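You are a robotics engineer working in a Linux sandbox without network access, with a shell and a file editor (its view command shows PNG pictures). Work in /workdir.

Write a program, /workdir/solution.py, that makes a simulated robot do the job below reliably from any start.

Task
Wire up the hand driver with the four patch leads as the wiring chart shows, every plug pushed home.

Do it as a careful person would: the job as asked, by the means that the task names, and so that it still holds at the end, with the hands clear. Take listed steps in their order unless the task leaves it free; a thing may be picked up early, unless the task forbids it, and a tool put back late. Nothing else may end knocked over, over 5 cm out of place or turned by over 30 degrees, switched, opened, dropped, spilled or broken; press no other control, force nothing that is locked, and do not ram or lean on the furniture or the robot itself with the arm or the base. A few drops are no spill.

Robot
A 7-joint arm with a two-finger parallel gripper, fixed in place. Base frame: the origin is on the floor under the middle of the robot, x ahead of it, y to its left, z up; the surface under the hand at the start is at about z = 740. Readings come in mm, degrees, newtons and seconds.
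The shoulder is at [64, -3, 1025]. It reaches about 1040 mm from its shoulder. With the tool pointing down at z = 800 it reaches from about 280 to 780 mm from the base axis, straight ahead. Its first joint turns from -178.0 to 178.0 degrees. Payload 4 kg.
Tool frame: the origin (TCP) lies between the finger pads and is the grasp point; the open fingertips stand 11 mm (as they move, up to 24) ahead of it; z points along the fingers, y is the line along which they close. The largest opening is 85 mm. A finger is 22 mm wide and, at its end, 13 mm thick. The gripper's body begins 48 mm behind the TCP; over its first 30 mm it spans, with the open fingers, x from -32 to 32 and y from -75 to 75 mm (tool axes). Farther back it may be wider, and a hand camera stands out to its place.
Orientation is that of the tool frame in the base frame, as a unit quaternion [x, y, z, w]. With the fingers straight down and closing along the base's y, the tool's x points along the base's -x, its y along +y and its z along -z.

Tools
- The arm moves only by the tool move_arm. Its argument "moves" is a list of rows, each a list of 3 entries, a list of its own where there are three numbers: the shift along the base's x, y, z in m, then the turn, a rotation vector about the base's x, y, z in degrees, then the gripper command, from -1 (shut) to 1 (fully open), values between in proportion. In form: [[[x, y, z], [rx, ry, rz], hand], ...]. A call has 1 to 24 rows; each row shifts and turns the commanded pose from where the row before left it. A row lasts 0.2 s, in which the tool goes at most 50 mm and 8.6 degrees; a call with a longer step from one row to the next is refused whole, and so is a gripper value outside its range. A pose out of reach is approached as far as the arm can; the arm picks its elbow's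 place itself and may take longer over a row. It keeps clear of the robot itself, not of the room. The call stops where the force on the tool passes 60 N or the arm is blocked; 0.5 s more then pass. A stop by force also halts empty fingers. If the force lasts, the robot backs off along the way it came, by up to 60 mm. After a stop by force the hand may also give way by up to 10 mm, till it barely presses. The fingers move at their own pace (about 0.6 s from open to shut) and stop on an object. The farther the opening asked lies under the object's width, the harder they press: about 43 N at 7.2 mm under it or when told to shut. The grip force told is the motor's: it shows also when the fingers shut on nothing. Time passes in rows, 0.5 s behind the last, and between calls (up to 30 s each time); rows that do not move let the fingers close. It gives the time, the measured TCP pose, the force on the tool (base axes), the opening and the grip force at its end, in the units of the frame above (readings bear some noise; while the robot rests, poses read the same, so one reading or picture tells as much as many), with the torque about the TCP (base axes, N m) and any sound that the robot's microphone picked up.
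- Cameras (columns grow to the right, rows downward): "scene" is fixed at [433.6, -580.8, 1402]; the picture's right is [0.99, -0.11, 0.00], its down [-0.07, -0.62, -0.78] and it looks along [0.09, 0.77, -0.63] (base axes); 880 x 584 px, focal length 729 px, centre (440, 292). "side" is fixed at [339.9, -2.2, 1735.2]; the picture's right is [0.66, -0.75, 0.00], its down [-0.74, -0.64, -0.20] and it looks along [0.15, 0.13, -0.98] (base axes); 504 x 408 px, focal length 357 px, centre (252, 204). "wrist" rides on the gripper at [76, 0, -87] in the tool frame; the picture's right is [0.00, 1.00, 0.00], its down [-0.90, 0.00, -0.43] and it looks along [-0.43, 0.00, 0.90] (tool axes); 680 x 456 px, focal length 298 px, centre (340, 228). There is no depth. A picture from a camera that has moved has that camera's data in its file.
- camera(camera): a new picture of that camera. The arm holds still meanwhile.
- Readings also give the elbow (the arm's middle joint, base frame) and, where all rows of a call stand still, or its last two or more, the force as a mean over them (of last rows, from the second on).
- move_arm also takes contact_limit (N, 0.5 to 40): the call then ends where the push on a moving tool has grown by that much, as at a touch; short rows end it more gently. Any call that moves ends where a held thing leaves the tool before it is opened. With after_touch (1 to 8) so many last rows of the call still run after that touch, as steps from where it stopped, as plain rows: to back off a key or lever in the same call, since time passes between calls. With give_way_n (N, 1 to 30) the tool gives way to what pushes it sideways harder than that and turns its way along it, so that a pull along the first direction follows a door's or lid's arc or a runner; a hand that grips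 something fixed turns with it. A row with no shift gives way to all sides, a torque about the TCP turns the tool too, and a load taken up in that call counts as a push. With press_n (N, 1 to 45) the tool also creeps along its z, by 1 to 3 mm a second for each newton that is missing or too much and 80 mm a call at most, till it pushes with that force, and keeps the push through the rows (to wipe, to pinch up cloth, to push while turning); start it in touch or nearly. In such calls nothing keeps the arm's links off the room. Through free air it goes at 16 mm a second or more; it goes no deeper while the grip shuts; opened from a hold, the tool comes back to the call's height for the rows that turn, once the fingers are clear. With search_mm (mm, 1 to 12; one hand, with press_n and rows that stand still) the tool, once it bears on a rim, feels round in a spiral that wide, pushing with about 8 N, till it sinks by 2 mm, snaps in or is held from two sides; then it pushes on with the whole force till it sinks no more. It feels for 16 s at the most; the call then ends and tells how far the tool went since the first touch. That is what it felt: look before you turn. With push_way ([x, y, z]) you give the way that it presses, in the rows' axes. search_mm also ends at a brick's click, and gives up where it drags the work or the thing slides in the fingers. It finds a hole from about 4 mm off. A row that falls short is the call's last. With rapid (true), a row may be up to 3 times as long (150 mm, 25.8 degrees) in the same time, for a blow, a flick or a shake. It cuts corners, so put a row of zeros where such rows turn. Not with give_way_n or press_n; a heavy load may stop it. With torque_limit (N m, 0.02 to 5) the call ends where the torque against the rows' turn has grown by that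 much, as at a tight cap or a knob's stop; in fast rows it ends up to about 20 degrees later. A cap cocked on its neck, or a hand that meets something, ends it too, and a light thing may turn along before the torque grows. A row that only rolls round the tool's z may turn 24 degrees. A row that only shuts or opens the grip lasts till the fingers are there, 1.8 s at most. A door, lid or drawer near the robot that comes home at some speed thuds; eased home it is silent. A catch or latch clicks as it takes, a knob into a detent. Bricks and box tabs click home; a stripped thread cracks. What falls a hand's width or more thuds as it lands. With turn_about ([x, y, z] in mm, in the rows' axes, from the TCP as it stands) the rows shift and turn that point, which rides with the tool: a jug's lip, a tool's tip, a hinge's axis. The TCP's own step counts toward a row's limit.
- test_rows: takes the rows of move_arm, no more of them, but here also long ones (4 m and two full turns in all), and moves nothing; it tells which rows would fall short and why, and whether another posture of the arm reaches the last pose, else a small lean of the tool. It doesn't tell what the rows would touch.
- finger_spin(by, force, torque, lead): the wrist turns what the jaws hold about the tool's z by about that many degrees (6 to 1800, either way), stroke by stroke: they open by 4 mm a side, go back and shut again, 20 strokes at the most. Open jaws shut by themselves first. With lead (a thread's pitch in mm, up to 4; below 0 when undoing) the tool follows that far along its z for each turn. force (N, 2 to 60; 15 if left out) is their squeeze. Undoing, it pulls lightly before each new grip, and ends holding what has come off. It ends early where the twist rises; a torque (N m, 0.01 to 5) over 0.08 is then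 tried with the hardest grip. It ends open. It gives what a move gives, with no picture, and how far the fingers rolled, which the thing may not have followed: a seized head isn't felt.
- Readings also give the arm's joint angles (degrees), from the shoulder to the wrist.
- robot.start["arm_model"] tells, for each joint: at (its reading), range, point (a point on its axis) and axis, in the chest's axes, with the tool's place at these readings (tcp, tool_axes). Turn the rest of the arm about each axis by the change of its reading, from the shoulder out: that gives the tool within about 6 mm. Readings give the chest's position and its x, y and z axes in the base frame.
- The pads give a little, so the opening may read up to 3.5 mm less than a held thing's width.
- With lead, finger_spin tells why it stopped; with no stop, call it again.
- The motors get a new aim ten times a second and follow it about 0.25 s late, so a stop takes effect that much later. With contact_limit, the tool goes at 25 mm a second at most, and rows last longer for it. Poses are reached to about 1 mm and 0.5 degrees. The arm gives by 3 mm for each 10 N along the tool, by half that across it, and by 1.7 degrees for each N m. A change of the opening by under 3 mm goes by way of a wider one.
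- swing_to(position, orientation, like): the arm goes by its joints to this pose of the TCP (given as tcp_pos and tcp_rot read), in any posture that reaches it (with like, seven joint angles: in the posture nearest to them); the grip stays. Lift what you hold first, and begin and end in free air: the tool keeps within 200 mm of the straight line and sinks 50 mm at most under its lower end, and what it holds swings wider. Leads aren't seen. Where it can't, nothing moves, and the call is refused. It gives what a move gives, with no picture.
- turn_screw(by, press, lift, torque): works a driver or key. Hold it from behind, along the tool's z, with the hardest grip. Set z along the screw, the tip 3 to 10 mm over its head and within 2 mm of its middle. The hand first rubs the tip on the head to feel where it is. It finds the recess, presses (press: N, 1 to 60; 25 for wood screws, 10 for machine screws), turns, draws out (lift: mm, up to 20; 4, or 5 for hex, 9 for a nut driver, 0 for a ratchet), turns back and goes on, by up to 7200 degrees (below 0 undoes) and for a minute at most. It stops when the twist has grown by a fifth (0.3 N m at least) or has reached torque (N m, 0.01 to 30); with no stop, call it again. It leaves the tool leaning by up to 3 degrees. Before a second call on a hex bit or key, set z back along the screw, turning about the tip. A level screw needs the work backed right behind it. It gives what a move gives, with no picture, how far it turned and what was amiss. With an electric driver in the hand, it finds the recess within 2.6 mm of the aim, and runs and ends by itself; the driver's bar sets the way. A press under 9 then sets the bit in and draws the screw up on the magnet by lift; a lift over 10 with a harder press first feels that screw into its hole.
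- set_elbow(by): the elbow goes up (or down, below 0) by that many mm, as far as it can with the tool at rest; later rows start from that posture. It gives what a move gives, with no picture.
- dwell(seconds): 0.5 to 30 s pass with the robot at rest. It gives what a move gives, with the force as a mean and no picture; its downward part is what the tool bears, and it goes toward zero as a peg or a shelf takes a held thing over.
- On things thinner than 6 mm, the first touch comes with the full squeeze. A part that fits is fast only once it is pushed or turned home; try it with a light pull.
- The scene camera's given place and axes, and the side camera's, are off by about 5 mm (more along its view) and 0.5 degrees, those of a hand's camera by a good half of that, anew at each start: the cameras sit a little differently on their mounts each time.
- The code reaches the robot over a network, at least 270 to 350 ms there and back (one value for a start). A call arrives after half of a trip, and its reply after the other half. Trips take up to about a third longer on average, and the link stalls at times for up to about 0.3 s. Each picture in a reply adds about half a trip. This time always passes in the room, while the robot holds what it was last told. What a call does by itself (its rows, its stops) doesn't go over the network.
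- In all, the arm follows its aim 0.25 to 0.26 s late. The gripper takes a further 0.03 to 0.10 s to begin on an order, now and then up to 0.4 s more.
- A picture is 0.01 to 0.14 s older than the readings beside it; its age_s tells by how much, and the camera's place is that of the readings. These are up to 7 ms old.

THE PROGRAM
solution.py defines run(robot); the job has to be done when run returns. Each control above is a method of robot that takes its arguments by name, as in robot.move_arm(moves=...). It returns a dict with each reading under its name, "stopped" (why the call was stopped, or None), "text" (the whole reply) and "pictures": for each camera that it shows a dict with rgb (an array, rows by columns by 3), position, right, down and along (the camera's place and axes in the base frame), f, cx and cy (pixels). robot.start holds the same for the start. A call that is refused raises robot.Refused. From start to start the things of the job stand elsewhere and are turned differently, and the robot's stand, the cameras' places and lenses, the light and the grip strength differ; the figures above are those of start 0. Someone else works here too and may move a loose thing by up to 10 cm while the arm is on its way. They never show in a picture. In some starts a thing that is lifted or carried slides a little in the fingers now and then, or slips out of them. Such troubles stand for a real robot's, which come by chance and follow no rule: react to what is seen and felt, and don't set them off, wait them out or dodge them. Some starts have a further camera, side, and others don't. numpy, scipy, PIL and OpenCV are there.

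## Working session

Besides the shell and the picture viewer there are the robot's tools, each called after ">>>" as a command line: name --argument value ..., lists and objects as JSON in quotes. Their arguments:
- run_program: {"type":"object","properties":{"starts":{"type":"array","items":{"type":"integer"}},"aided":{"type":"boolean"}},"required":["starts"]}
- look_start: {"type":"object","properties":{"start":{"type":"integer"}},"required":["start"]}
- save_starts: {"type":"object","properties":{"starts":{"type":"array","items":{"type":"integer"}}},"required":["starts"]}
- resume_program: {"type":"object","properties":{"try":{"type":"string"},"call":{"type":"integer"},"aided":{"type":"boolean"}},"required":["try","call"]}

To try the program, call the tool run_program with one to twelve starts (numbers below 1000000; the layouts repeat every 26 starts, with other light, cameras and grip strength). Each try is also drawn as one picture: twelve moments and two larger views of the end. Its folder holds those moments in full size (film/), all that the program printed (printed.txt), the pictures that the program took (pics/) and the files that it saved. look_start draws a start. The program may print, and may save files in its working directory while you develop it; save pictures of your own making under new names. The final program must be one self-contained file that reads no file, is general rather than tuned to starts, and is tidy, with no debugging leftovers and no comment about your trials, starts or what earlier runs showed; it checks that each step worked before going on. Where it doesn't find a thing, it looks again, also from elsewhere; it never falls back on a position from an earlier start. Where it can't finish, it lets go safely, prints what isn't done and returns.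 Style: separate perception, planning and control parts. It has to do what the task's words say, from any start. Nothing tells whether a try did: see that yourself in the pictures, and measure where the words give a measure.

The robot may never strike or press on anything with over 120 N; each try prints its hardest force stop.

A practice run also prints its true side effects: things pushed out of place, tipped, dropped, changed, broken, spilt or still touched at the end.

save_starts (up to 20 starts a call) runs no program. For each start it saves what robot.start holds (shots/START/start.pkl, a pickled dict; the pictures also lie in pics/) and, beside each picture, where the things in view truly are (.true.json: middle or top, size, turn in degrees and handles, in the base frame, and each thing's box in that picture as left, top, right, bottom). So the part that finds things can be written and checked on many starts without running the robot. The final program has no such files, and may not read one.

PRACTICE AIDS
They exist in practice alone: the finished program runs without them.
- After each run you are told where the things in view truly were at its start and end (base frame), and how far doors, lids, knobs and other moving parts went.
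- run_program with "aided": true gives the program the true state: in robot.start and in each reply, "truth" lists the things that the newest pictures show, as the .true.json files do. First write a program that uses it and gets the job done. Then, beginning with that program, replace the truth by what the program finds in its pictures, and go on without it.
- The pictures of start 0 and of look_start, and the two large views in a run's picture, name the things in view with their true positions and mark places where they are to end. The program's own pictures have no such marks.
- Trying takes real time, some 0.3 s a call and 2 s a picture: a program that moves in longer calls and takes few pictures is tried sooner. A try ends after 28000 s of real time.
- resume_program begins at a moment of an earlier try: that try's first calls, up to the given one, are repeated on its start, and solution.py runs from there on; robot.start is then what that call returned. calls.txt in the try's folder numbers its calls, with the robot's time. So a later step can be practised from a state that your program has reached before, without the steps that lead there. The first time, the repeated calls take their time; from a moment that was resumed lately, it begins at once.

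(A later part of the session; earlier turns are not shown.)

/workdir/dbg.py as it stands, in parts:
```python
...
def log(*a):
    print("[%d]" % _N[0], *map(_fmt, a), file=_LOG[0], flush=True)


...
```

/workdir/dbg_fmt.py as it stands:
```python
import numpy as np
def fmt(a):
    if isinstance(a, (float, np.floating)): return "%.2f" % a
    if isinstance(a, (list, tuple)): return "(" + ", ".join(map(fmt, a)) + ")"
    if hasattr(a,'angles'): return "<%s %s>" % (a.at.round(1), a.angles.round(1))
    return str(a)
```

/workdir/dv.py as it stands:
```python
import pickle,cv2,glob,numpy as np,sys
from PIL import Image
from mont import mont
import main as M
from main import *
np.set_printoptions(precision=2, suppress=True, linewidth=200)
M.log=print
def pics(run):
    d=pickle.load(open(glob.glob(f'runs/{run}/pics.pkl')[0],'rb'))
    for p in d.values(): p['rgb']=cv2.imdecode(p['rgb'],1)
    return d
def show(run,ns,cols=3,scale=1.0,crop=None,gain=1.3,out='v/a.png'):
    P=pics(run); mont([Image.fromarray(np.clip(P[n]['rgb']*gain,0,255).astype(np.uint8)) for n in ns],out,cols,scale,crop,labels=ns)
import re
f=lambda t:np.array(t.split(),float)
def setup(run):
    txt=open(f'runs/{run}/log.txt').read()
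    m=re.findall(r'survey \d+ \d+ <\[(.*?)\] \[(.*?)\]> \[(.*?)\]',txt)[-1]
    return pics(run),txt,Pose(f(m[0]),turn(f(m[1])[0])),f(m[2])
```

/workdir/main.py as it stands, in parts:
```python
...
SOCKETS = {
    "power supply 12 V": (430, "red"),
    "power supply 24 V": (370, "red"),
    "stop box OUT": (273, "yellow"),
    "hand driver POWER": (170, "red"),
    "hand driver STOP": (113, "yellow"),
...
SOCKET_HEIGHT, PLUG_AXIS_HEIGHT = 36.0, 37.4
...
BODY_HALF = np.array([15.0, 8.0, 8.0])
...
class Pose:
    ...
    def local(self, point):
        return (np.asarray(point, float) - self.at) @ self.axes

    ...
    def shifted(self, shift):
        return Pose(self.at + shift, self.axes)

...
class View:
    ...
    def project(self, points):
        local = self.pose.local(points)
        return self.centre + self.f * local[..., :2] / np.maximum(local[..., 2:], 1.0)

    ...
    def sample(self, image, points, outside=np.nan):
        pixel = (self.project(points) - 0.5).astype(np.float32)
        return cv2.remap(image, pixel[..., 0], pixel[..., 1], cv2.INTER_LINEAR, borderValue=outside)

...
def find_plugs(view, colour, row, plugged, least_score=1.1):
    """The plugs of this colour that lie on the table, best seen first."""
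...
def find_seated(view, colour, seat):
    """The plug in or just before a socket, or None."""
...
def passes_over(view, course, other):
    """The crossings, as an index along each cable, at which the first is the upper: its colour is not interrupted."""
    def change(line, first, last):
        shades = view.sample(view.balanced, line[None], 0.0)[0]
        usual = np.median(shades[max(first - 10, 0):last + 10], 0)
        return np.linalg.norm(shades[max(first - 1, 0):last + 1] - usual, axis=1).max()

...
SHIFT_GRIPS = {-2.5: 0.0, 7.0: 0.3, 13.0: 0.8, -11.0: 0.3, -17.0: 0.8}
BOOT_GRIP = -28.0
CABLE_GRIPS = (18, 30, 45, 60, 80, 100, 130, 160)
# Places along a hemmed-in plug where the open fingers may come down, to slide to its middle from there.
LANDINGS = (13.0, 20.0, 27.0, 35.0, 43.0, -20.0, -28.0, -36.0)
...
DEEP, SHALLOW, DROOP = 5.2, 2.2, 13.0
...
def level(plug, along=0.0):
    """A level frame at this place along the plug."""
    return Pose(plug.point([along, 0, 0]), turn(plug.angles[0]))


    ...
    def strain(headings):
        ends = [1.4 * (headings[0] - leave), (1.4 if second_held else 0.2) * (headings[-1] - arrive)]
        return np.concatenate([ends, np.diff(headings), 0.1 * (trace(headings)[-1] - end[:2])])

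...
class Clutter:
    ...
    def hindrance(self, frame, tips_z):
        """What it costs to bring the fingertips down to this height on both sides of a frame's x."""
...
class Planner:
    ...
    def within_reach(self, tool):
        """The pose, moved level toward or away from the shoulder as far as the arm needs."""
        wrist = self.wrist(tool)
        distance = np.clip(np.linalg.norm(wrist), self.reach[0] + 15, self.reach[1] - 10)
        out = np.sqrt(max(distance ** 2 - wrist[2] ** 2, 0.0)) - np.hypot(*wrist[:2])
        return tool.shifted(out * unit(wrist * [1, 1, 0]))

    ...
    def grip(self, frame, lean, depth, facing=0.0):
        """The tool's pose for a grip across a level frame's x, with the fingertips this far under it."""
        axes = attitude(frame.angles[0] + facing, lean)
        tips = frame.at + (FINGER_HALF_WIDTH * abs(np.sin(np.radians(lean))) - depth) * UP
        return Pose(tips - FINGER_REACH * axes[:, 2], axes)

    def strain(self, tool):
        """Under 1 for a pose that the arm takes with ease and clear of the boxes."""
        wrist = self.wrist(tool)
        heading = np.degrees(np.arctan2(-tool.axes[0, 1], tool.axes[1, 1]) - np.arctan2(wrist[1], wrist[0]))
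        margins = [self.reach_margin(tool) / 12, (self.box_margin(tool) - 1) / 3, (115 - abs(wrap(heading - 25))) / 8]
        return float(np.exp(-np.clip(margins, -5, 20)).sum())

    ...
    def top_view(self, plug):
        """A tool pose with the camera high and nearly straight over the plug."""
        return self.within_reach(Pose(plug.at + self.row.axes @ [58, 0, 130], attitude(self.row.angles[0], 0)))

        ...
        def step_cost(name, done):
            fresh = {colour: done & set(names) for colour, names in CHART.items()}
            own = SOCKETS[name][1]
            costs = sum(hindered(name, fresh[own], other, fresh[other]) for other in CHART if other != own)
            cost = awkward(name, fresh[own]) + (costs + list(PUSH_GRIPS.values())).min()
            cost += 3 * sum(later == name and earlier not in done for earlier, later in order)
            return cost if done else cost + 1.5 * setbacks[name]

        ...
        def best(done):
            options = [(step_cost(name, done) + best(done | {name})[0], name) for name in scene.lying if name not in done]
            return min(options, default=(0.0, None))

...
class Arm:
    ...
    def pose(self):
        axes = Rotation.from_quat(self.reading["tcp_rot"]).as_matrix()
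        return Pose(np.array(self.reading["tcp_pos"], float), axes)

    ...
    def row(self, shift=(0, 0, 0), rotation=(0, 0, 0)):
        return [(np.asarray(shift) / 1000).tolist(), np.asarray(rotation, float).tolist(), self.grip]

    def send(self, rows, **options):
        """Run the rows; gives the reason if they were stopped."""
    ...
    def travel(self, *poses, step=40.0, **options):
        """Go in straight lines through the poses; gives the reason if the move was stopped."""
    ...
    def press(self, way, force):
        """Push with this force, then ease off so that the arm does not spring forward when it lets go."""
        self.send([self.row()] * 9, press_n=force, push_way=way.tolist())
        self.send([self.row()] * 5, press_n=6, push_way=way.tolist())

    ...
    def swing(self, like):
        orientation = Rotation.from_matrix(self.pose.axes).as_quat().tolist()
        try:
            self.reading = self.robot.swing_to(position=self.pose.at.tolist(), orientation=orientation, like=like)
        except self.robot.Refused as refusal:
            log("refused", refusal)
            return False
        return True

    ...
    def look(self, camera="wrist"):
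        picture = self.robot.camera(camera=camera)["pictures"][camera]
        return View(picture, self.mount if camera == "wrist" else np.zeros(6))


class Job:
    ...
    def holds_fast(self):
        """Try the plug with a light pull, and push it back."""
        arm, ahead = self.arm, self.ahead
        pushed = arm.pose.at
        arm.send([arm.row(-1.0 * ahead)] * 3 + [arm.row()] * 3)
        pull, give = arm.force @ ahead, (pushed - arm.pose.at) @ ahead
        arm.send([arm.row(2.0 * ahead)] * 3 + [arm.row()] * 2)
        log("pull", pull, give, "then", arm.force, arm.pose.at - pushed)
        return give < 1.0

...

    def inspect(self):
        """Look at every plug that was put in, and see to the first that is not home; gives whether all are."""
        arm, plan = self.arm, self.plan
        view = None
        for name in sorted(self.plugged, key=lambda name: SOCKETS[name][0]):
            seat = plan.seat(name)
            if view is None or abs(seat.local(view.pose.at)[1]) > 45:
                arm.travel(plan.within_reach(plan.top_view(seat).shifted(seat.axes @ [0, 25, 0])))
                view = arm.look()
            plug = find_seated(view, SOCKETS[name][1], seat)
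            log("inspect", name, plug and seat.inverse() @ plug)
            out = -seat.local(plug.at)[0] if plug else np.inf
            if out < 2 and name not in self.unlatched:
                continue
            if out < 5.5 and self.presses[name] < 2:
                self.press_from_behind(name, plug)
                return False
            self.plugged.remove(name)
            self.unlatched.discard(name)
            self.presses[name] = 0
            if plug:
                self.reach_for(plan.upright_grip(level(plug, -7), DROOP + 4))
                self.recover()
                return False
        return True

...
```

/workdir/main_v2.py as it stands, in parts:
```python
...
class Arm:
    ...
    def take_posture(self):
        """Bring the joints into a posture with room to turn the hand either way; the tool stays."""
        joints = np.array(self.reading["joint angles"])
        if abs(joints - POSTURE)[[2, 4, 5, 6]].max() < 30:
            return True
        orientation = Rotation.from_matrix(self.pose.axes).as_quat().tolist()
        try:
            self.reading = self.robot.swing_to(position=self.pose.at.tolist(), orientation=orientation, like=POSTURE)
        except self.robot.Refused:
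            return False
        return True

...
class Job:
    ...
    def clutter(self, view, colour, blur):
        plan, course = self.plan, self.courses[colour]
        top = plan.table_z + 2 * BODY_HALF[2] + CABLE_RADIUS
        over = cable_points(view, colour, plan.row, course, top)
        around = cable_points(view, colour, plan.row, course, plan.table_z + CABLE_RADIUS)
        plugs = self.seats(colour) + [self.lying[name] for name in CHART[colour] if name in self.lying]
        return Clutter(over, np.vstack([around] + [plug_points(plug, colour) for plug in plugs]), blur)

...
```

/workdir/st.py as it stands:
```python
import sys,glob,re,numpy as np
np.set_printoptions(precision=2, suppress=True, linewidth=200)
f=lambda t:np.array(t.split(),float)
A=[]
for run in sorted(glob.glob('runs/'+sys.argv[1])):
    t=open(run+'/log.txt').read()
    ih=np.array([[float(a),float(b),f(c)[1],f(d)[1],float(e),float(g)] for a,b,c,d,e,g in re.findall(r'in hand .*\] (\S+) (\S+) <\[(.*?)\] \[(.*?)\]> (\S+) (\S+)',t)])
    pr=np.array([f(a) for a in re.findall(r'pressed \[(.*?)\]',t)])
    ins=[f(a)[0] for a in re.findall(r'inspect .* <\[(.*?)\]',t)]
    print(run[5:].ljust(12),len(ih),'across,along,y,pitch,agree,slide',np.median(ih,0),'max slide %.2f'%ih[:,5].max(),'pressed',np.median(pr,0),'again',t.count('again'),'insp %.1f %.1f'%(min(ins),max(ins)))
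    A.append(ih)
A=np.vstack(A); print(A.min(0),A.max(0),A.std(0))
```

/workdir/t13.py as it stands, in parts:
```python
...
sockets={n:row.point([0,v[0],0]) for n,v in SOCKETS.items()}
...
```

>>> run_program --starts '[80,52,58,59,60,62,63,66,68,69,70,71]'

```text
start 80: the program ran to its end; ended at 499 s after 227 calls; force stops 0; side effects: none; picture: runs/014_start80/film.png
truly, at the start (base frame, mm): red patch lead middle [313.0, 417.0, 744.0]; red plug middle [436.0, 441.0, 748.0], turned -102.0 degrees; red plug middle [413.0, 343.0, 748.0], turned -103.0 degrees; yellow patch lead middle [406.0, 444.0, 743.0]; yellow plug middle [540.0, 439.0, 748.0], turned -114.0 degrees; yellow plug middle [499.0, 348.0, 748.0], turned -114.0 degrees; black patch lead middle [387.0, 181.0, 743.0]; black plug middle [510.0, 211.0, 748.0], turned -100.0 degrees; black plug middle [494.0, 112.0, 748.0], turned -100.0 degrees; blue patch lead middle [327.0, 57.0, 743.0]; blue plug middle [454.0, 62.0, 748.0], turned -111.0 degrees; blue plug middle [418.0, -31.0, 748.0], turned -111.0 degrees
truly, at the end (base frame, mm): red patch lead middle [454.0, 436.0, 758.0]; red plug middle [559.0, 535.0, 776.0], turned -90.0 degrees; red plug middle [559.0, 335.0, 777.0], turned -90.0 degrees; yellow patch lead middle [450.0, 357.0, 757.0]; yellow plug middle [570.0, 438.0, 776.0], turned -90.0 degrees; yellow plug middle [570.0, 278.0, 776.0], turned -90.0 degrees; black patch lead middle [453.0, 129.0, 757.0]; black plug middle [562.0, 222.0, 776.0], turned -90.0 degrees; black plug middle [562.0, 33.0, 776.0], turned -90.0 degrees; blue patch lead middle [455.0, 60.0, 759.0]; blue plug middle [561.0, 165.0, 777.0], turned -89.0 degrees; blue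 plug middle [561.0, -42.0, 776.0], turned -90.0 degrees
All four leads are plugged in.

start 52: the program ran to its end; ended at 451 s after 207 calls; force stops 0; side effects: none; picture: runs/014_start52/film.png
truly, at the start (base frame, mm): red patch lead middle [520.0, 277.0, 744.0]; red plug middle [609.0, 367.0, 748.0], turned -68.0 degrees; red plug middle [642.0, 273.0, 748.0], turned -69.0 degrees; yellow patch lead middle [493.0, 167.0, 744.0]; yellow plug middle [613.0, 221.0, 748.0], turned -89.0 degrees; yellow plug middle [621.0, 123.0, 748.0], turned -88.0 degrees; black patch lead middle [436.0, 149.0, 745.0]; black plug middle [562.0, 163.0, 748.0], turned -105.0 degrees; black plug middle [533.0, 68.0, 748.0], turned -107.0 degrees; blue patch lead middle [450.0, -113.0, 743.0]; blue plug middle [564.0, -60.0, 748.0], turned -89.0 degrees; blue plug middle [567.0, -160.0, 748.0], turned -89.0 degrees
truly, at the end (base frame, mm): red patch lead middle [555.0, 284.0, 758.0]; red plug middle [660.0, 385.0, 777.0], turned -90.0 degrees; red plug middle [659.0, 185.0, 777.0], turned -90.0 degrees; yellow patch lead middle [550.0, 209.0, 758.0]; yellow plug middle [670.0, 288.0, 776.0], turned -90.0 degrees; yellow plug middle [670.0, 128.0, 776.0], turned -90.0 degrees; black patch lead middle [553.0, -24.0, 758.0]; black plug middle [662.0, 72.0, 776.0], turned -90.0 degrees; black plug middle [662.0, -117.0, 776.0], turned -90.0 degrees; blue patch lead middle [556.0, -88.0, 758.0]; blue plug middle [661.0, 15.0, 777.0], turned -90.0 degrees; blue plug middle [661.0, -192.0, 776.0], turned -90.0 degrees
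All four leads are plugged in.

start 58: the program ran to its end; ended at 443 s after 205 calls; force stops 0; side effects: none; picture: runs/014_start58/film.png
truly, at the start (base frame, mm): red patch lead middle [415.0, 349.0, 743.0]; red plug middle [524.0, 410.0, 748.0], turned -84.0 degrees; red plug middle [534.0, 311.0, 748.0], turned -84.0 degrees; yellow patch lead middle [438.0, 226.0, 743.0]; yellow plug middle [569.0, 257.0, 748.0], turned -99.0 degrees; yellow plug middle [554.0, 158.0, 748.0], turned -99.0 degrees; black patch lead middle [434.0, 14.0, 744.0]; black plug middle [548.0, 69.0, 748.0], turned -88.0 degrees; black plug middle [553.0, -31.0, 748.0], turned -87.0 degrees; blue patch lead middle [347.0, -63.0, 743.0]; blue plug middle [463.0, -10.0, 748.0], turned -91.0 degrees; blue plug middle [462.0, -111.0, 748.0], turned -91.0 degrees
truly, at the end (base frame, mm): red patch lead middle [504.0, 286.0, 759.0]; red plug middle [609.0, 385.0, 777.0], turned -90.0 degrees; red plug middle [609.0, 185.0, 777.0], turned -90.0 degrees; yellow patch lead middle [501.0, 206.0, 757.0]; yellow plug middle [620.0, 288.0, 776.0], turned -90.0 degrees; yellow plug middle [620.0, 128.0, 776.0], turned -90.0 degrees; black patch lead middle [503.0, -23.0, 757.0]; black plug middle [612.0, 72.0, 776.0], turned -90.0 degrees; black plug middle [612.0, -117.0, 776.0], turned -90.0 degrees; blue patch lead middle [506.0, -87.0, 758.0]; blue plug middle [611.0, 15.0, 776.0], turned -90.0 degrees; blue plug middle [611.0, -192.0, 776.0], turned -90.0 degrees
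All four leads are plugged in.

start 59: the program ran to its end; ended at 426 s after 192 calls; force stops 0; side effects: none; picture: runs/014_start59/film.png
truly, at the start (base frame, mm): red patch lead middle [409.0, 415.0, 743.0]; red plug middle [515.0, 481.0, 748.0], turned -82.0 degrees; red plug middle [529.0, 382.0, 748.0], turned -82.0 degrees; yellow patch lead middle [374.0, 272.0, 743.0]; yellow plug middle [500.0, 319.0, 748.0], turned -91.0 degrees; yellow plug middle [497.0, 219.0, 748.0], turned -91.0 degrees; black patch lead middle [449.0, 119.0, 743.0]; black plug middle [565.0, 168.0, 748.0], turned -90.0 degrees; black plug middle [565.0, 68.0, 748.0], turned -90.0 degrees; blue patch lead middle [361.0, 35.0, 744.0]; blue plug middle [489.0, 47.0, 748.0], turned -107.0 degrees; blue plug middle [453.0, -48.0, 748.0], turned -110.0 degrees
truly, at the end (base frame, mm): red patch lead middle [504.0, 384.0, 760.0]; red plug middle [609.0, 485.0, 777.0], turned -90.0 degrees; red plug middle [609.0, 285.0, 777.0], turned -90.0 degrees; yellow patch lead middle [500.0, 311.0, 757.0]; yellow plug middle [620.0, 388.0, 776.0], turned -90.0 degrees; yellow plug middle [619.0, 228.0, 776.0], turned -90.0 degrees; black patch lead middle [503.0, 78.0, 757.0]; black plug middle [612.0, 172.0, 776.0], turned -90.0 degrees; black plug middle [612.0, -17.0, 776.0], turned -90.0 degrees; blue patch lead middle [506.0, 11.0, 758.0]; blue plug middle [611.0, 115.0, 777.0], turned -90.0 degrees; blue plug middle [611.0, -92.0, 777.0], turned -90.0 degrees
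All four leads are plugged in.

start 60: the program ran to its end; ended at 425 s after 192 calls; force stops 0; side effects: none; picture: runs/014_start60/film.png
truly, at the start (base frame, mm): red patch lead middle [369.0, 291.0, 744.0]; red plug middle [469.0, 367.0, 748.0], turned -76.0 degrees; red plug middle [493.0, 264.0, 748.0], turned -80.0 degrees; yellow patch lead middle [451.0, 379.0, 743.0]; yellow plug middle [582.0, 407.0, 748.0], turned -100.0 degrees; yellow plug middle [565.0, 309.0, 748.0], turned -99.0 degrees; black patch lead middle [441.0, 126.0, 744.0]; black plug middle [558.0, 172.0, 748.0], turned -93.0 degrees; black plug middle [556.0, 72.0, 748.0], turned -94.0 degrees; blue patch lead middle [432.0, 80.0, 743.0]; blue plug middle [554.0, 113.0, 748.0], turned -98.0 degrees; blue plug middle [540.0, 14.0, 748.0], turned -98.0 degrees
truly, at the end (base frame, mm): red patch lead middle [504.0, 386.0, 758.0]; red plug middle [609.0, 485.0, 776.0], turned -90.0 degrees; red plug middle [610.0, 285.0, 777.0], turned -90.0 degrees; yellow patch lead middle [500.0, 307.0, 757.0]; yellow plug middle [620.0, 388.0, 776.0], turned -90.0 degrees; yellow plug middle [620.0, 228.0, 776.0], turned -90.0 degrees; black patch lead middle [503.0, 78.0, 758.0]; black plug middle [612.0, 172.0, 776.0], turned -90.0 degrees; black plug middle [612.0, -17.0, 776.0], turned -90.0 degrees; blue patch lead middle [506.0, 12.0, 758.0]; blue plug middle [611.0, 115.0, 777.0], turned -90.0 degrees; blue plug middle [611.0, -92.0, 777.0], turned -90.0 degrees
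All four leads are plugged in.

start 62: the program ran to its end; ended at 455 s after 197 calls; force stops 0; side effects: none; picture: runs/014_start62/film.png
truly, at the start (base frame, mm): red patch lead middle [277.0, 320.0, 744.0]; red plug middle [401.0, 321.0, 748.0], turned -113.0 degrees; red plug middle [362.0, 229.0, 748.0], turned -113.0 degrees; yellow patch lead middle [345.0, 220.0, 743.0]; yellow plug middle [472.0, 264.0, 748.0], turned -93.0 degrees; yellow plug middle [467.0, 164.0, 748.0], turned -93.0 degrees; black patch lead middle [354.0, 18.0, 744.0]; black plug middle [426.0, 113.0, 748.0], turned -54.0 degrees; black plug middle [485.0, 32.0, 748.0], turned -54.0 degrees; blue patch lead middle [300.0, 14.0, 743.0]; blue plug middle [416.0, 64.0, 748.0], turned -90.0 degrees; blue plug middle [416.0, -36.0, 748.0], turned -90.0 degrees; wiring chart middle [782.0, 156.0, 913.0], turned -89.0 degrees
truly, at the end (base frame, mm): red patch lead middle [454.0, 334.0, 760.0]; red plug middle [559.0, 435.0, 777.0], turned -90.0 degrees; red plug middle [559.0, 235.0, 777.0], turned -90.0 degrees; yellow patch lead middle [450.0, 257.0, 757.0]; yellow plug middle [570.0, 338.0, 776.0], turned -90.0 degrees; yellow plug middle [570.0, 178.0, 776.0], turned -90.0 degrees; black patch lead middle [454.0, 30.0, 757.0]; black plug middle [562.0, 122.0, 776.0], turned -90.0 degrees; black plug middle [562.0, -67.0, 776.0], turned -90.0 degrees; blue patch lead middle [455.0, -38.0, 759.0]; blue plug middle [561.0, 65.0, 777.0], turned -90.0 degrees; blue plug middle [561.0, -142.0, 776.0], turned -91.0 degrees
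All four leads are plugged in.

start 63: the program ran to its end; ended at 431 s after 190 calls; force stops 0; side effects: none; picture: runs/014_start63/film.png
truly, at the start (base frame, mm): red patch lead middle [361.0, 286.0, 743.0]; red plug middle [467.0, 350.0, 748.0], turned -83.0 degrees; red plug middle [480.0, 251.0, 748.0], turned -83.0 degrees; yellow patch lead middle [495.0, 287.0, 743.0]; yellow plug middle [623.0, 347.0, 748.0], turned -96.0 degrees; yellow plug middle [612.0, 248.0, 748.0], turned -96.0 degrees; black patch lead middle [425.0, 107.0, 743.0]; black plug middle [530.0, 177.0, 748.0], turned -80.0 degrees; black plug middle [549.0, 79.0, 748.0], turned -80.0 degrees; blue patch lead middle [437.0, -33.0, 743.0]; blue plug middle [552.0, 19.0, 748.0], turned -89.0 degrees; blue plug middle [553.0, -81.0, 748.0], turned -89.0 degrees
truly, at the end (base frame, mm): red patch lead middle [554.0, 384.0, 758.0]; red plug middle [660.0, 485.0, 776.0], turned -90.0 degrees; red plug middle [659.0, 285.0, 776.0], turned -90.0 degrees; yellow patch lead middle [552.0, 294.0, 758.0]; yellow plug middle [670.0, 388.0, 776.0], turned -90.0 degrees; yellow plug middle [669.0, 228.0, 776.0], turned -90.0 degrees; black patch lead middle [553.0, 77.0, 758.0]; black plug middle [662.0, 172.0, 776.0], turned -90.0 degrees; black plug middle [662.0, -17.0, 776.0], turned -90.0 degrees; blue patch lead middle [556.0, 13.0, 758.0]; blue plug middle [661.0, 115.0, 776.0], turned -90.0 degrees; blue plug middle [661.0, -92.0, 777.0], turned -90.0 degrees
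All four leads are plugged in.

start 66: the program ran to its end; ended at 421 s after 197 calls; force stops 0; side effects: none; picture: runs/014_start66/film.png
truly, at the start (base frame, mm): red patch lead middle [414.0, 285.0, 743.0]; red plug middle [528.0, 335.0, 748.0], turned -90.0 degrees; red plug middle [529.0, 235.0, 748.0], turned -90.0 degrees; yellow patch lead middle [346.0, 100.0, 744.0]; yellow plug middle [453.0, 179.0, 748.0], turned -76.0 degrees; yellow plug middle [479.0, 83.0, 748.0], turned -76.0 degrees; black patch lead middle [388.0, 67.0, 743.0]; black plug middle [499.0, 128.0, 748.0], turned -84.0 degrees; black plug middle [509.0, 29.0, 748.0], turned -84.0 degrees; blue patch lead middle [289.0, -33.0, 743.0]; blue plug middle [413.0, -6.0, 748.0], turned -101.0 degrees; blue plug middle [394.0, -104.0, 748.0], turned -101.0 degrees; wiring chart middle [785.0, 162.0, 913.0], turned -88.0 degrees
truly, at the end (base frame, mm): red patch lead middle [455.0, 336.0, 759.0]; red plug middle [559.0, 435.0, 777.0], turned -90.0 degrees; red plug middle [559.0, 235.0, 777.0], turned -90.0 degrees; yellow patch lead middle [450.0, 257.0, 757.0]; yellow plug middle [570.0, 338.0, 776.0], turned -90.0 degrees; yellow plug middle [570.0, 178.0, 776.0], turned -90.0 degrees; black patch lead middle [453.0, 27.0, 758.0]; black plug middle [562.0, 122.0, 776.0], turned -90.0 degrees; black plug middle [562.0, -67.0, 776.0], turned -90.0 degrees; blue patch lead middle [456.0, -39.0, 758.0]; blue plug middle [561.0, 65.0, 776.0], turned -90.0 degrees; blue plug middle [561.0, -142.0, 776.0], turned -90.0 degrees
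All four leads are plugged in.

start 68: the program ran to its end; ended at 433 s after 196 calls; force stops 0; side effects: none; picture: runs/014_start68/film.png
truly, at the start (base frame, mm): red patch lead middle [390.0, 357.0, 744.0]; red plug middle [474.0, 448.0, 748.0], turned -66.0 degrees; red plug middle [514.0, 359.0, 748.0], turned -67.0 degrees; yellow patch lead middle [421.0, 275.0, 744.0]; yellow plug middle [554.0, 291.0, 748.0], turned -102.0 degrees; yellow plug middle [528.0, 195.0, 748.0], turned -105.0 degrees; black patch lead middle [418.0, 87.0, 743.0]; black plug middle [536.0, 132.0, 748.0], turned -93.0 degrees; black plug middle [532.0, 32.0, 748.0], turned -93.0 degrees; blue patch lead middle [385.0, -66.0, 743.0]; blue plug middle [510.0, -55.0, 748.0], turned -108.0 degrees; blue plug middle [479.0, -150.0, 748.0], turned -108.0 degrees
truly, at the end (base frame, mm): red patch lead middle [504.0, 334.0, 759.0]; red plug middle [609.0, 435.0, 777.0], turned -90.0 degrees; red plug middle [609.0, 235.0, 777.0], turned -90.0 degrees; yellow patch lead middle [500.0, 259.0, 757.0]; yellow plug middle [620.0, 338.0, 776.0], turned -90.0 degrees; yellow plug middle [620.0, 178.0, 776.0], turned -90.0 degrees; black patch lead middle [503.0, 28.0, 757.0]; black plug middle [612.0, 122.0, 776.0], turned -90.0 degrees; black plug middle [612.0, -67.0, 776.0], turned -90.0 degrees; blue patch lead middle [505.0, -38.0, 760.0]; blue plug middle [611.0, 65.0, 776.0], turned -90.0 degrees; blue plug middle [611.0, -142.0, 777.0], turned -90.0 degrees
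All four leads are plugged in.

start 69: the program ran to its end; ended at 408 s after 188 calls; force stops 0; side effects: none; picture: runs/014_start69/film.png
truly, at the start (base frame, mm): red patch lead middle [399.0, 311.0, 743.0]; red plug middle [493.0, 393.0, 748.0], turned -73.0 degrees; red plug middle [523.0, 297.0, 748.0], turned -73.0 degrees; yellow patch lead middle [424.0, 164.0, 743.0]; yellow plug middle [548.0, 213.0, 748.0], turned -90.0 degrees; yellow plug middle [548.0, 113.0, 748.0], turned -90.0 degrees; black patch lead middle [400.0, 46.0, 743.0]; black plug middle [525.0, 67.0, 748.0], turned -104.0 degrees; black plug middle [501.0, -30.0, 748.0], turned -104.0 degrees; blue patch lead middle [436.0, -119.0, 743.0]; blue plug middle [560.0, -95.0, 748.0], turned -102.0 degrees; blue plug middle [538.0, -192.0, 748.0], turned -102.0 degrees
truly, at the end (base frame, mm): red patch lead middle [504.0, 284.0, 760.0]; red plug middle [609.0, 385.0, 777.0], turned -90.0 degrees; red plug middle [609.0, 185.0, 777.0], turned -90.0 degrees; yellow patch lead middle [500.0, 211.0, 757.0]; yellow plug middle [620.0, 288.0, 776.0], turned -90.0 degrees; yellow plug middle [620.0, 128.0, 776.0], turned -90.0 degrees; black patch lead middle [503.0, -22.0, 757.0]; black plug middle [612.0, 72.0, 776.0], turned -90.0 degrees; black plug middle [612.0, -117.0, 776.0], turned -90.0 degrees; blue patch lead middle [505.0, -88.0, 760.0]; blue plug middle [611.0, 15.0, 776.0], turned -90.0 degrees; blue plug middle [611.0, -192.0, 777.0], turned -90.0 degrees
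All four leads are plugged in.

start 70: the program ran to its end; ended at 413 s after 189 calls; force stops 0; side effects: none; picture: runs/014_start70/film.png
truly, at the start (base frame, mm): red patch lead middle [445.0, 221.0, 743.0]; red plug middle [520.0, 321.0, 748.0], turned -62.0 degrees; red plug middle [571.0, 233.0, 748.0], turned -61.0 degrees; yellow patch lead middle [429.0, 230.0, 746.0]; yellow plug middle [554.0, 274.0, 748.0], turned -91.0 degrees; yellow plug middle [553.0, 175.0, 748.0], turned -93.0 degrees; black patch lead middle [441.0, 99.0, 743.0]; black plug middle [566.0, 125.0, 748.0], turned -105.0 degrees; black plug middle [544.0, 27.0, 748.0], turned -103.0 degrees; blue patch lead middle [455.0, -140.0, 743.0]; blue plug middle [540.0, -47.0, 748.0], turned -66.0 degrees; blue plug middle [581.0, -138.0, 748.0], turned -66.0 degrees
truly, at the end (base frame, mm): red patch lead middle [505.0, 336.0, 758.0]; red plug middle [609.0, 435.0, 777.0], turned -90.0 degrees; red plug middle [609.0, 235.0, 777.0], turned -90.0 degrees; yellow patch lead middle [500.0, 257.0, 758.0]; yellow plug middle [620.0, 338.0, 776.0], turned -90.0 degrees; yellow plug middle [620.0, 178.0, 776.0], turned -90.0 degrees; black patch lead middle [503.0, 27.0, 757.0]; black plug middle [612.0, 122.0, 776.0], turned -90.0 degrees; black plug middle [612.0, -67.0, 776.0], turned -90.0 degrees; blue patch lead middle [505.0, -38.0, 760.0]; blue plug middle [611.0, 65.0, 776.0], turned -90.0 degrees; blue plug middle [611.0, -142.0, 777.0], turned -90.0 degrees
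All four leads are plugged in.

start 71: the program ran to its end; ended at 407 s after 186 calls; force stops 0; side effects: none; picture: runs/014_start71/film.png
truly, at the start (base frame, mm): red patch lead middle [452.0, 456.0, 743.0]; red plug middle [577.0, 463.0, 748.0], turned -110.0 degrees; red plug middle [542.0, 370.0, 748.0], turned -110.0 degrees; yellow patch lead middle [402.0, 302.0, 743.0]; yellow plug middle [532.0, 268.0, 748.0], turned -127.0 degrees; yellow plug middle [472.0, 188.0, 748.0], turned -127.0 degrees; black patch lead middle [407.0, 43.0, 743.0]; black plug middle [501.0, 128.0, 748.0], turned -71.0 degrees; black plug middle [533.0, 33.0, 748.0], turned -71.0 degrees; blue patch lead middle [312.0, -16.0, 744.0]; blue plug middle [409.0, 63.0, 748.0], turned -74.0 degrees; blue plug middle [437.0, -33.0, 748.0], turned -74.0 degrees
truly, at the end (base frame, mm): red patch lead middle [504.0, 334.0, 759.0]; red plug middle [609.0, 435.0, 777.0], turned -90.0 degrees; red plug middle [609.0, 235.0, 776.0], turned -91.0 degrees; yellow patch lead middle [501.0, 262.0, 757.0]; yellow plug middle [620.0, 338.0, 776.0], turned -90.0 degrees; yellow plug middle [620.0, 178.0, 776.0], turned -90.0 degrees; black patch lead middle [503.0, 28.0, 757.0]; black plug middle [612.0, 122.0, 776.0], turned -90.0 degrees; black plug middle [612.0, -67.0, 776.0], turned -90.0 degrees; blue patch lead middle [505.0, -38.0, 759.0]; blue plug middle [611.0, 65.0, 777.0], turned -90.0 degrees; blue plug middle [611.0, -142.0, 776.0], turned -90.0 degrees
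All four leads are plugged in.
```

```bash
cd /workdir && python st.py '014*' | cut -c1-220; grep -E "TROUBLE|shift|behind|refused|slid in" runs/014_*/log.txt | cut -c1-200; grep -h "pressed again" runs/014*/log.txt | cut -c1-120; grep -h "pull" runs/014*/log.txt | awk '{print $3,$4}' | sort -n | sed -n '1,6p;$p'; grep -h "in hand" runs/013_start67/log.txt | cut -c1-200; grep -h "in hand" runs/014*/log.txt | awk '$NF>0.9' | cut -c1-200
```

```text
014_start52  8 across,along,y,pitch,agree,slide [ 0.65 -1.66 -0.95 -1.8   0.98  0.49] max slide 0.70 pressed [ 1.47 -0.21 -0.69] again 0 insp -0.6 0.6
014_start58  9 across,along,y,pitch,agree,slide [ 0.16 -1.84 -1.8  -2.3   0.94  0.57] max slide 1.11 pressed [ 1.37 -0.09  0.07] again 0 insp -0.4 1.6
014_start59  8 across,along,y,pitch,agree,slide [ 0.26 -2.07  0.75 -1.4   1.    0.36] max slide 0.59 pressed [ 0.95  0.1  -0.03] again 0 insp -0.8 1.4
014_start60  8 across,along,y,pitch,agree,slide [ 0.43 -2.46  0.   -2.1   1.    0.44] max slide 0.49 pressed [0.91 0.1  0.16] again 2 insp -0.7 0.7
014_start62  8 across,along,y,pitch,agree,slide [ 0.23 -2.94  0.7  -1.65  1.    0.49] max slide 0.63 pressed [ 1.34  0.21 -0.11] again 1 insp -0.1 1.1
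014_start63  8 across,along,y,pitch,agree,slide [ 0.08 -1.63  0.85 -1.45  1.    0.36] max slide 0.57 pressed [0.97 0.28 0.39] again 1 insp -0.2 1.0
014_start66  8 across,along,y,pitch,agree,slide [ 0.45 -1.77 -0.5  -0.85  1.    0.31] max slide 0.81 pressed [0.47 0.21 0.12] again 2 insp -0.1 0.9
014_start68  8 across,along,y,pitch,agree,slide [ 0.01 -2.2  -0.05 -1.55  0.99  0.38] max slide 0.55 pressed [0.94 0.12 0.04] again 2 insp 0.2 1.4
014_start69  8 across,along,y,pitch,agree,slide [ 0.48 -2.84  0.75 -1.45  1.    0.5 ] max slide 0.64 pressed [1.07 0.02 0.02] again 1 insp -0.3 1.0
014_start70  8 across,along,y,pitch,agree,slide [ 0.4  -3.4  -0.3  -2.    1.    0.53] max slide 0.60 pressed [1.04 0.32 0.06] again 1 insp 0.0 1.2
014_start71  8 across,along,y,pitch,agree,slide [ 0.32 -2.72  0.3  -1.85  1.    0.42] max slide 0.55 pressed [0.89 0.35 0.22] again 2 insp -0.1 1.2
014_start80  8 across,along,y,pitch,agree,slide [-0.1  -1.39 -1.05 -1.6   0.94  0.41] max slide 0.57 pressed [1.78 0.32 0.26] again 1 insp -0.2 1.0
[-1.53 -4.06 -2.2  -6.7   0.67  0.13] [1.26 0.19 1.1  1.   1.   1.11] [0.47 1.   0.86 1.42 0.05 0.16]
runs/014_start58/log.txt:[72] TROUBLE hand driver WRIST the plug has slid in the fingers
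runs/014_start62/log.txt:[95] shift <[405.6  74.9 746.7] [80.7  0.   0. ]> grip [13.   0.  21.6] [-180.    0. -180.] by [-15.47  12.68   0.  ] -80.66 20.00
runs/014_start80/log.txt:[145] shift <[417.6 343.3 747.7] [-54.8   0.   -0. ]> grip [ 5.64 -0.   23.93] [-180.  -20.  180.] by [19.81 18.17  0.  ] 54.86 20.00
runs/014_start80/log.txt:[180] shift <[442.3 354.2 747.7] [-45.6   0.   -0. ]> grip [ 5.64 -0.   23.93] [-180.  -20.  180.] by [2.44 5.82 0.  ] 45.62 20.00
[91] pressed again [ 1.92  0.39 -1.77] (snap, ) [-9.35 -1.   -0.45]
[113] pressed again [ 1.46  1.59 -1.52] (snap, ) [-9.51 -3.21 -0.03]
[120] pressed again [ 2.15  0.82 -2.17] (snap, ) [-10.17  -2.23  -0.32]
[134] pressed again [ 1.8   0.43 -1.39] (snap, ) [-9.12 -1.44 -1.42]
[57] pressed again [ 1.96  0.46 -2.21] (snap, ) [-9.84 -1.87  0.05]
[77] pressed again [ 1.59  0.06 -2.09] (snap, ) [-9.77 -0.14 -0.59]
[77] pressed again [ 2.2   0.57 -2.15] (snap, ) [-10.38  -2.35   0.42]
[98] pressed again [ 2.24  0.21 -2.1 ] (snap, ) [-9.8  -0.63 -0.31]
[55] pressed again [ 3.8  -0.1  -2.52] (snap, ) [-9.68 -2.03 -0.27]
[54] pressed again [ 2.    0.31 -2.39] (snap, ) [-9.13 -1.63 -0.31]
[74] pressed again [ 1.28  0.9  -1.3 ] (snap, ) [-9.91 -2.68  0.66]
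[94] pressed again [ 1.42  0.57 -1.97] (snap, ) [-9.57 -1.54 -0.66]
[73] pressed again [ 4.77  0.01 -1.5 ] (snap, ) [-9.77 -0.96 -0.92]
-2.68 0.10
-2.45 0.10
-2.44 0.10
-2.26 0.00
-2.20 0.10
-2.16 0.10
6.30 0.20
[30] in hand hand driver POWER [-2.79  0.   22.55] -0.29 -1.41 <[ 0.9  0.4 -1.1] [ 0.  -1.2  0. ]> 1.00 0.22
[49] in hand stop box OUT [-3.59  0.   22.92] 0.86 -2.31 <[ 2.3  0.1 -0.9] [-0.  -1.3 -0. ]> 1.00 0.48
[70] in hand power supply 24 V [-2.46  0.   21.31] -0.18 -2.17 <[ 1.6  0.2 -1.5] [ 0.  -1.1  0. ]> 1.00 0.33
[90] in hand hand driver STOP [-2.6   0.   21.61] -0.25 -1.73 <[ 1.2  0.6 -1.3] [-0.  -0.7  0. ]> 1.00 0.27
[110] in hand hand driver WRIST [-3.02  0.   20.75] -0.27 -1.83 <[ 1.2  0.3 -1.4] [-0.  -0.9 -0. ]> 1.00 0.28
[131] in hand hand driver NET [-2.25 -0.   21.55] 2.22 -3.96 <[ 4.4  0.  -0.9] [-0.  -0.2 -0. ]> 0.95 1.23
[146] in hand force sensor WRIST [-2.26  0.   24.63] -0.16 -1.06 <[ 0.7  0.4 -0.8] [-0.  -0.2  0. ]> 0.93 0.24
[167] in hand computer ROBOT [-2.46 -0.   18.96] 1.03 -2.18 <[ 2.2  0.3 -0.9] [-0.  -2.8 -0. ]> 0.94 0.57
[186] in hand hand driver NET [-3.2   0.   21.72] 0.06 -3.82 <[ 3.   0.2 -2.4] [-0.  -0.3  0. ]> 0.98 0.59
[72] in hand hand driver WRIST [-2.45 -0.   22.52] 0.47 -1.84 <[ 1.8 -2.1 -0.6] [ 0.  -1.7 -0. ]> 0.67 1.11
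```

```bash
cd /workdir && python - <<'E'
s=open('main.py').read()
def rep(a,b,n=1):
    global s
    assert s.count(a)==n,(a,s.count(a))
    s=s.replace(a,b)
rep('''press_n=6, push_way''','''press_n=1, push_way''')
rep('''        pull, give = arm.force @ ahead, (pushed - arm.pose.at) @ ahead
        arm.send([arm.row(2.0 * ahead)] * 3 + [arm.row()] * 2)
        log("pull", pull, give, "then", arm.force, arm.pose.at - pushed)
''','''        give = (pushed - arm.pose.at) @ ahead
        log("pull", arm.force @ ahead, give)
        arm.send([arm.row(1.5 * ahead)] * 3 + [arm.row()] * 2)
        log("then", arm.force, arm.pose.at - pushed)
''')
rep('''        except self.robot.Refused as refusal:
            log("refused", refusal)
''','''        except self.robot.Refused:
            log("refused")
''')
rep('''    def inspect(self):
        """Look at every plug that was put in, and see to the first that is not home; gives whether all are."""
        arm, plan = self.arm, self.plan
        view = None
        for name in sorted(self.plugged, key=lambda name: SOCKETS[name][0]):
            seat = plan.seat(name)
            if view is None or abs(seat.local(view.pose.at)[1]) > 45:
                arm.travel(plan.within_reach(plan.top_view(seat).shifted(seat.axes @ [0, 25, 0])))
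                view = arm.look()
            plug = find_seated(view, SOCKETS[name][1], seat)
''','''    def look_at_seat(self, seat, offset):
        self.arm.travel(self.plan.within_reach(self.plan.top_view(seat).shifted(seat.axes @ offset)))
        return self.arm.look()

    def inspect(self):
        """Look at every plug that was put in, and see to the first that is not home; gives whether all are."""
        plan, view = self.plan, None
        for name in sorted(self.plugged, key=lambda name: SOCKETS[name][0]):
            seat, colour = plan.seat(name), SOCKETS[name][1]
            if view is None or abs(seat.local(view.pose.at)[1]) > 45:
                view = self.look_at_seat(seat, [0, 25, 0])
            plug = find_seated(view, colour, seat) or find_seated(self.look_at_seat(seat, [-15, -30, 0]), colour, seat)
''')
open('main.py','w').write(s)
E
cat > build.py <<'E'
import re, ast, builtins
src = open('main.py').read()
out = ''.join(l for l in src.splitlines(True) if not re.match(r'\s*log\(', l))
out = re.sub(r'\n{4,}', '\n\n\n', out)
assert not re.search(r'(?<![.\w])log\(', out)
open('final.py', 'w').write(out)
tree = ast.parse(out)
loads = [n.id for n in ast.walk(tree) if isinstance(n, ast.Name) and isinstance(n.ctx, ast.Load)]
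attrs = [n.attr for n in ast.walk(tree) if isinstance(n, ast.Attribute) and isinstance(n.ctx, ast.Load)]
for n in tree.body:
    if isinstance(n, (ast.Import, ast.ImportFrom)):
        for a in n.names:
            if (a.asname or a.name) not in loads: print('unused import', a.name)
    if isinstance(n, ast.Assign):
        for t in ast.walk(n.targets[0]):
            if isinstance(t, ast.Name) and t.id not in loads: print('unused const', t.id)
for n in ast.walk(tree):
    if isinstance(n, ast.FunctionDef):
        if n.name not in loads + attrs and not n.name.startswith('__') and n.name != 'run': print('unused def', n.name)
        used = {m.id for m in ast.walk(n) if isinstance(m, ast.Name) and isinstance(m.ctx, ast.Load)}
        for m in ast.walk(n):
            if isinstance(m, ast.Name) and isinstance(m.ctx, ast.Store) and m.id not in used and m.id != '_': print('unused local', n.name, m.id)
            if isinstance(m, ast.arg) and m.arg not in used and m.arg not in ('self', 'cls'): print('unused arg', n.name, m.arg)
    if isinstance(n, ast.Attribute) and isinstance(n.ctx, ast.Store) and n.attr not in attrs: print('unused attr', n.attr)
print(len(out.splitlines()), 'lines; longest', max(map(len, out.splitlines())), sum(len(l) > 120 for l in out.splitlines()), 'over 120')
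E
python build.py; awk 'length>120 {print FILENAME":"FNR": "length}' main.py | wc -l; awk 'length>120 && !/^ *log\(/ {print FNR": "$0}' main.py
```

```text
1424 lines; longest 132 10 over 120
13
448:     return next((seen for seen in find_plugs(view, colour, row, plugged) if np.linalg.norm(seen.at - plug.at) < 15), None)
472:     solid = np.vstack([np.mgrid[-13:-4:2, -5:6:2, 8:9].reshape(3, -1).T, np.mgrid[-24:-16:1, -1:2, 0:1].reshape(3, -1).T])
577:             if change(course, part.start, part.stop) < 0.8 * change(other, nearest[part].min(), nearest[part].max() + 1)]
712:                 orders[pair] = [(earlier, later) for rank, earlier in enumerate(ranked[:2]) for later in ranked[rank + 1:]]
738:         return Pose(self.sockets[name] + self.row.axes @ [-BODY_HALF[0], 0, PLUG_AXIS_HEIGHT - SOCKET_HEIGHT], self.row.axes)
789:         costs = {lean: max(self.strain(self.grip(frame, lean, DEEP)) for frame in frames) for lean in (5, 8, 12, 16, 20, 25)}
799:             options += [(3.5 + abs(landing) / 40 + stiff + clutter.hindrance(level(plug, landing), self.table_z + 7), landing, -2.5)
875:             options = [(step_cost(name, done) + best(done | {name})[0], name) for name in scene.lying if name not in done]
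1088:         for place, yaw in (([440, 130, 1100], 0), ([400, 130, 1170], 0), ([380, 250, 1120], 25), ([400, -50, 1120], -25)):
1111:             sightings = [(view.picture, name, view.project(hole[0])) for (view, hole), name in zip(holes, names) if name]
```

```bash
cd /workdir && python - <<'E'
s=open('main.py').read()
def rep(a,b,n=1):
    global s
    assert s.count(a)==n,(a,s.count(a))
    s=s.replace(a,b)
rep('''    return next((seen for seen in find_plugs(view, colour, row, plugged) if np.linalg.norm(seen.at - plug.at) < 15), None)
''','''    nearby = [seen for seen in find_plugs(view, colour, row, plugged) if np.linalg.norm(seen.at - plug.at) < 15]
    return nearby[0] if nearby else None
''')
rep('''    solid = np.vstack([np.mgrid[-13:-4:2, -5:6:2, 8:9].reshape(3, -1).T, np.mgrid[-24:-16:1, -1:2, 0:1].reshape(3, -1).T])
''','''    body = np.mgrid[-13:-4:2, -5:6:2, 8:9].reshape(3, -1).T
    boot = np.mgrid[-24:-16:1, -1:2, 0:1].reshape(3, -1).T
    solid = np.vstack([body, boot])
''')
rep('''    def change(line, first, last):
        shades = view.sample(view.balanced, line[None], 0.0)[0]
''','''    def change(line, indices):
        first, last = indices.min(), indices.max() + 1
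        shades = view.sample(view.balanced, line[None], 0.0)[0]
''')
rep('''            if change(course, part.start, part.stop) < 0.8 * change(other, nearest[part].min(), nearest[part].max() + 1)]''',
'''            if change(course, np.r_[part]) < 0.8 * change(other, nearest[part])]''')
rep('''                orders[pair] = [(earlier, later) for rank, earlier in enumerate(ranked[:2]) for later in ranked[rank + 1:]]
''','''                orders[pair] = [(ranked[rank], later) for rank in (0, 1) for later in ranked[rank + 1:]]
''')
rep('''        return Pose(self.sockets[name] + self.row.axes @ [-BODY_HALF[0], 0, PLUG_AXIS_HEIGHT - SOCKET_HEIGHT], self.row.axes)
''','''        offset = [-BODY_HALF[0], 0, PLUG_AXIS_HEIGHT - SOCKET_HEIGHT]
        return Pose(self.sockets[name] + self.row.axes @ offset, self.row.axes)
''')
rep('''        costs = {lean: max(self.strain(self.grip(frame, lean, DEEP)) for frame in frames) for lean in (5, 8, 12, 16, 20, 25)}
''','''        costs = {lean: max(self.strain(self.grip(frame, lean, DEEP)) for frame in frames) for lean in PUSH_LEANS}
''')
rep('''BOOT_GRIP = -28.0
''','''PUSH_LEANS = (5, 8, 12, 16, 20, 25)
BOOT_GRIP = -28.0
''')
rep('''            options += [(3.5 + abs(landing) / 40 + stiff + clutter.hindrance(level(plug, landing), self.table_z + 7), landing, -2.5)
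                        for landing in LANDINGS]
''','''            for landing in LANDINGS:
                cost = 3.5 + abs(landing) / 40 + stiff + clutter.hindrance(level(plug, landing), self.table_z + 7)
                options.append((cost, landing, -2.5))
''')
rep('''            options = [(step_cost(name, done) + best(done | {name})[0], name) for name in scene.lying if name not in done]
            return min(options, default=(0.0, None))
''','''            left = [name for name in scene.lying if name not in done]
            return min(((step_cost(name, done) + best(done | {name})[0], name) for name in left), default=(0.0, None))
''')
rep('''        for place, yaw in (([440, 130, 1100], 0), ([400, 130, 1170], 0), ([380, 250, 1120], 25), ([400, -50, 1120], -25)):
''','''        lookouts = (([440, 130, 1100], 0), ([400, 130, 1170], 0), ([380, 250, 1120], 25), ([400, -50, 1120], -25))
        for place, yaw in lookouts:
''')
rep('''            sightings = [(view.picture, name, view.project(hole[0])) for (view, hole), name in zip(holes, names) if name]
''','''            sightings = [(view.picture, name, view.project(place))
                         for (view, (place, _)), name in zip(holes, names) if name]
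''')
open('main.py','w').write(s)
E
python build.py; python t13.py 013_start57 20 | cut -c1-700 | tail -2; grep -m1 plan runs/013_start57/log.txt | cut -c1-700;  cat main.py dbg.py > solution.py
```

```text
1433 lines; longest 120 0 over 120
plan (8.59, computer ROBOT) ((power supply 24 V, 0.05), (hand driver POWER, 0.29), (stop box OUT, 8.15), (hand driver STOP, 5.89), (hand driver WRIST, 4.69), (force sensor WRIST, 10.02), (hand driver NET, 0.02), (computer ROBOT, 0.24)) {('yellow', 'black'): [(81, 38)], ('black', 'yellow'): [(26, 93)], ('blue', 'black'): [(33, 47)]} ((hand driver WRIST, hand driver STOP), (hand driver WRIST, stop box OUT), (hand driver WRIST, force sensor WRIST), (hand driver STOP, stop box OUT), (hand driver STOP, force sensor WRIST))
computer ROBOT 2.279196262359619
[21] plan (8.59, computer ROBOT) ((power supply 24 V, 0.05), (hand driver POWER, 0.29), (stop box OUT, 8.15), (hand driver STOP, 5.89), (hand driver WRIST, 4.69), (force sensor WRIST, 10.02), (hand driver NET, 0.02), (computer ROBOT, 0.24)) {('yellow', 'black'): [(81, 38)], ('black', 'yellow'): [(26, 93)], ('blue', 'black'): [(33, 47)]} ((hand driver WRIST, hand driver STOP), (hand driver WRIST, stop box OUT), (hand driver WRIST, force sensor WRIST), (hand driver STOP, stop box OUT), (hand driver STOP, force sensor WRIST))
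```

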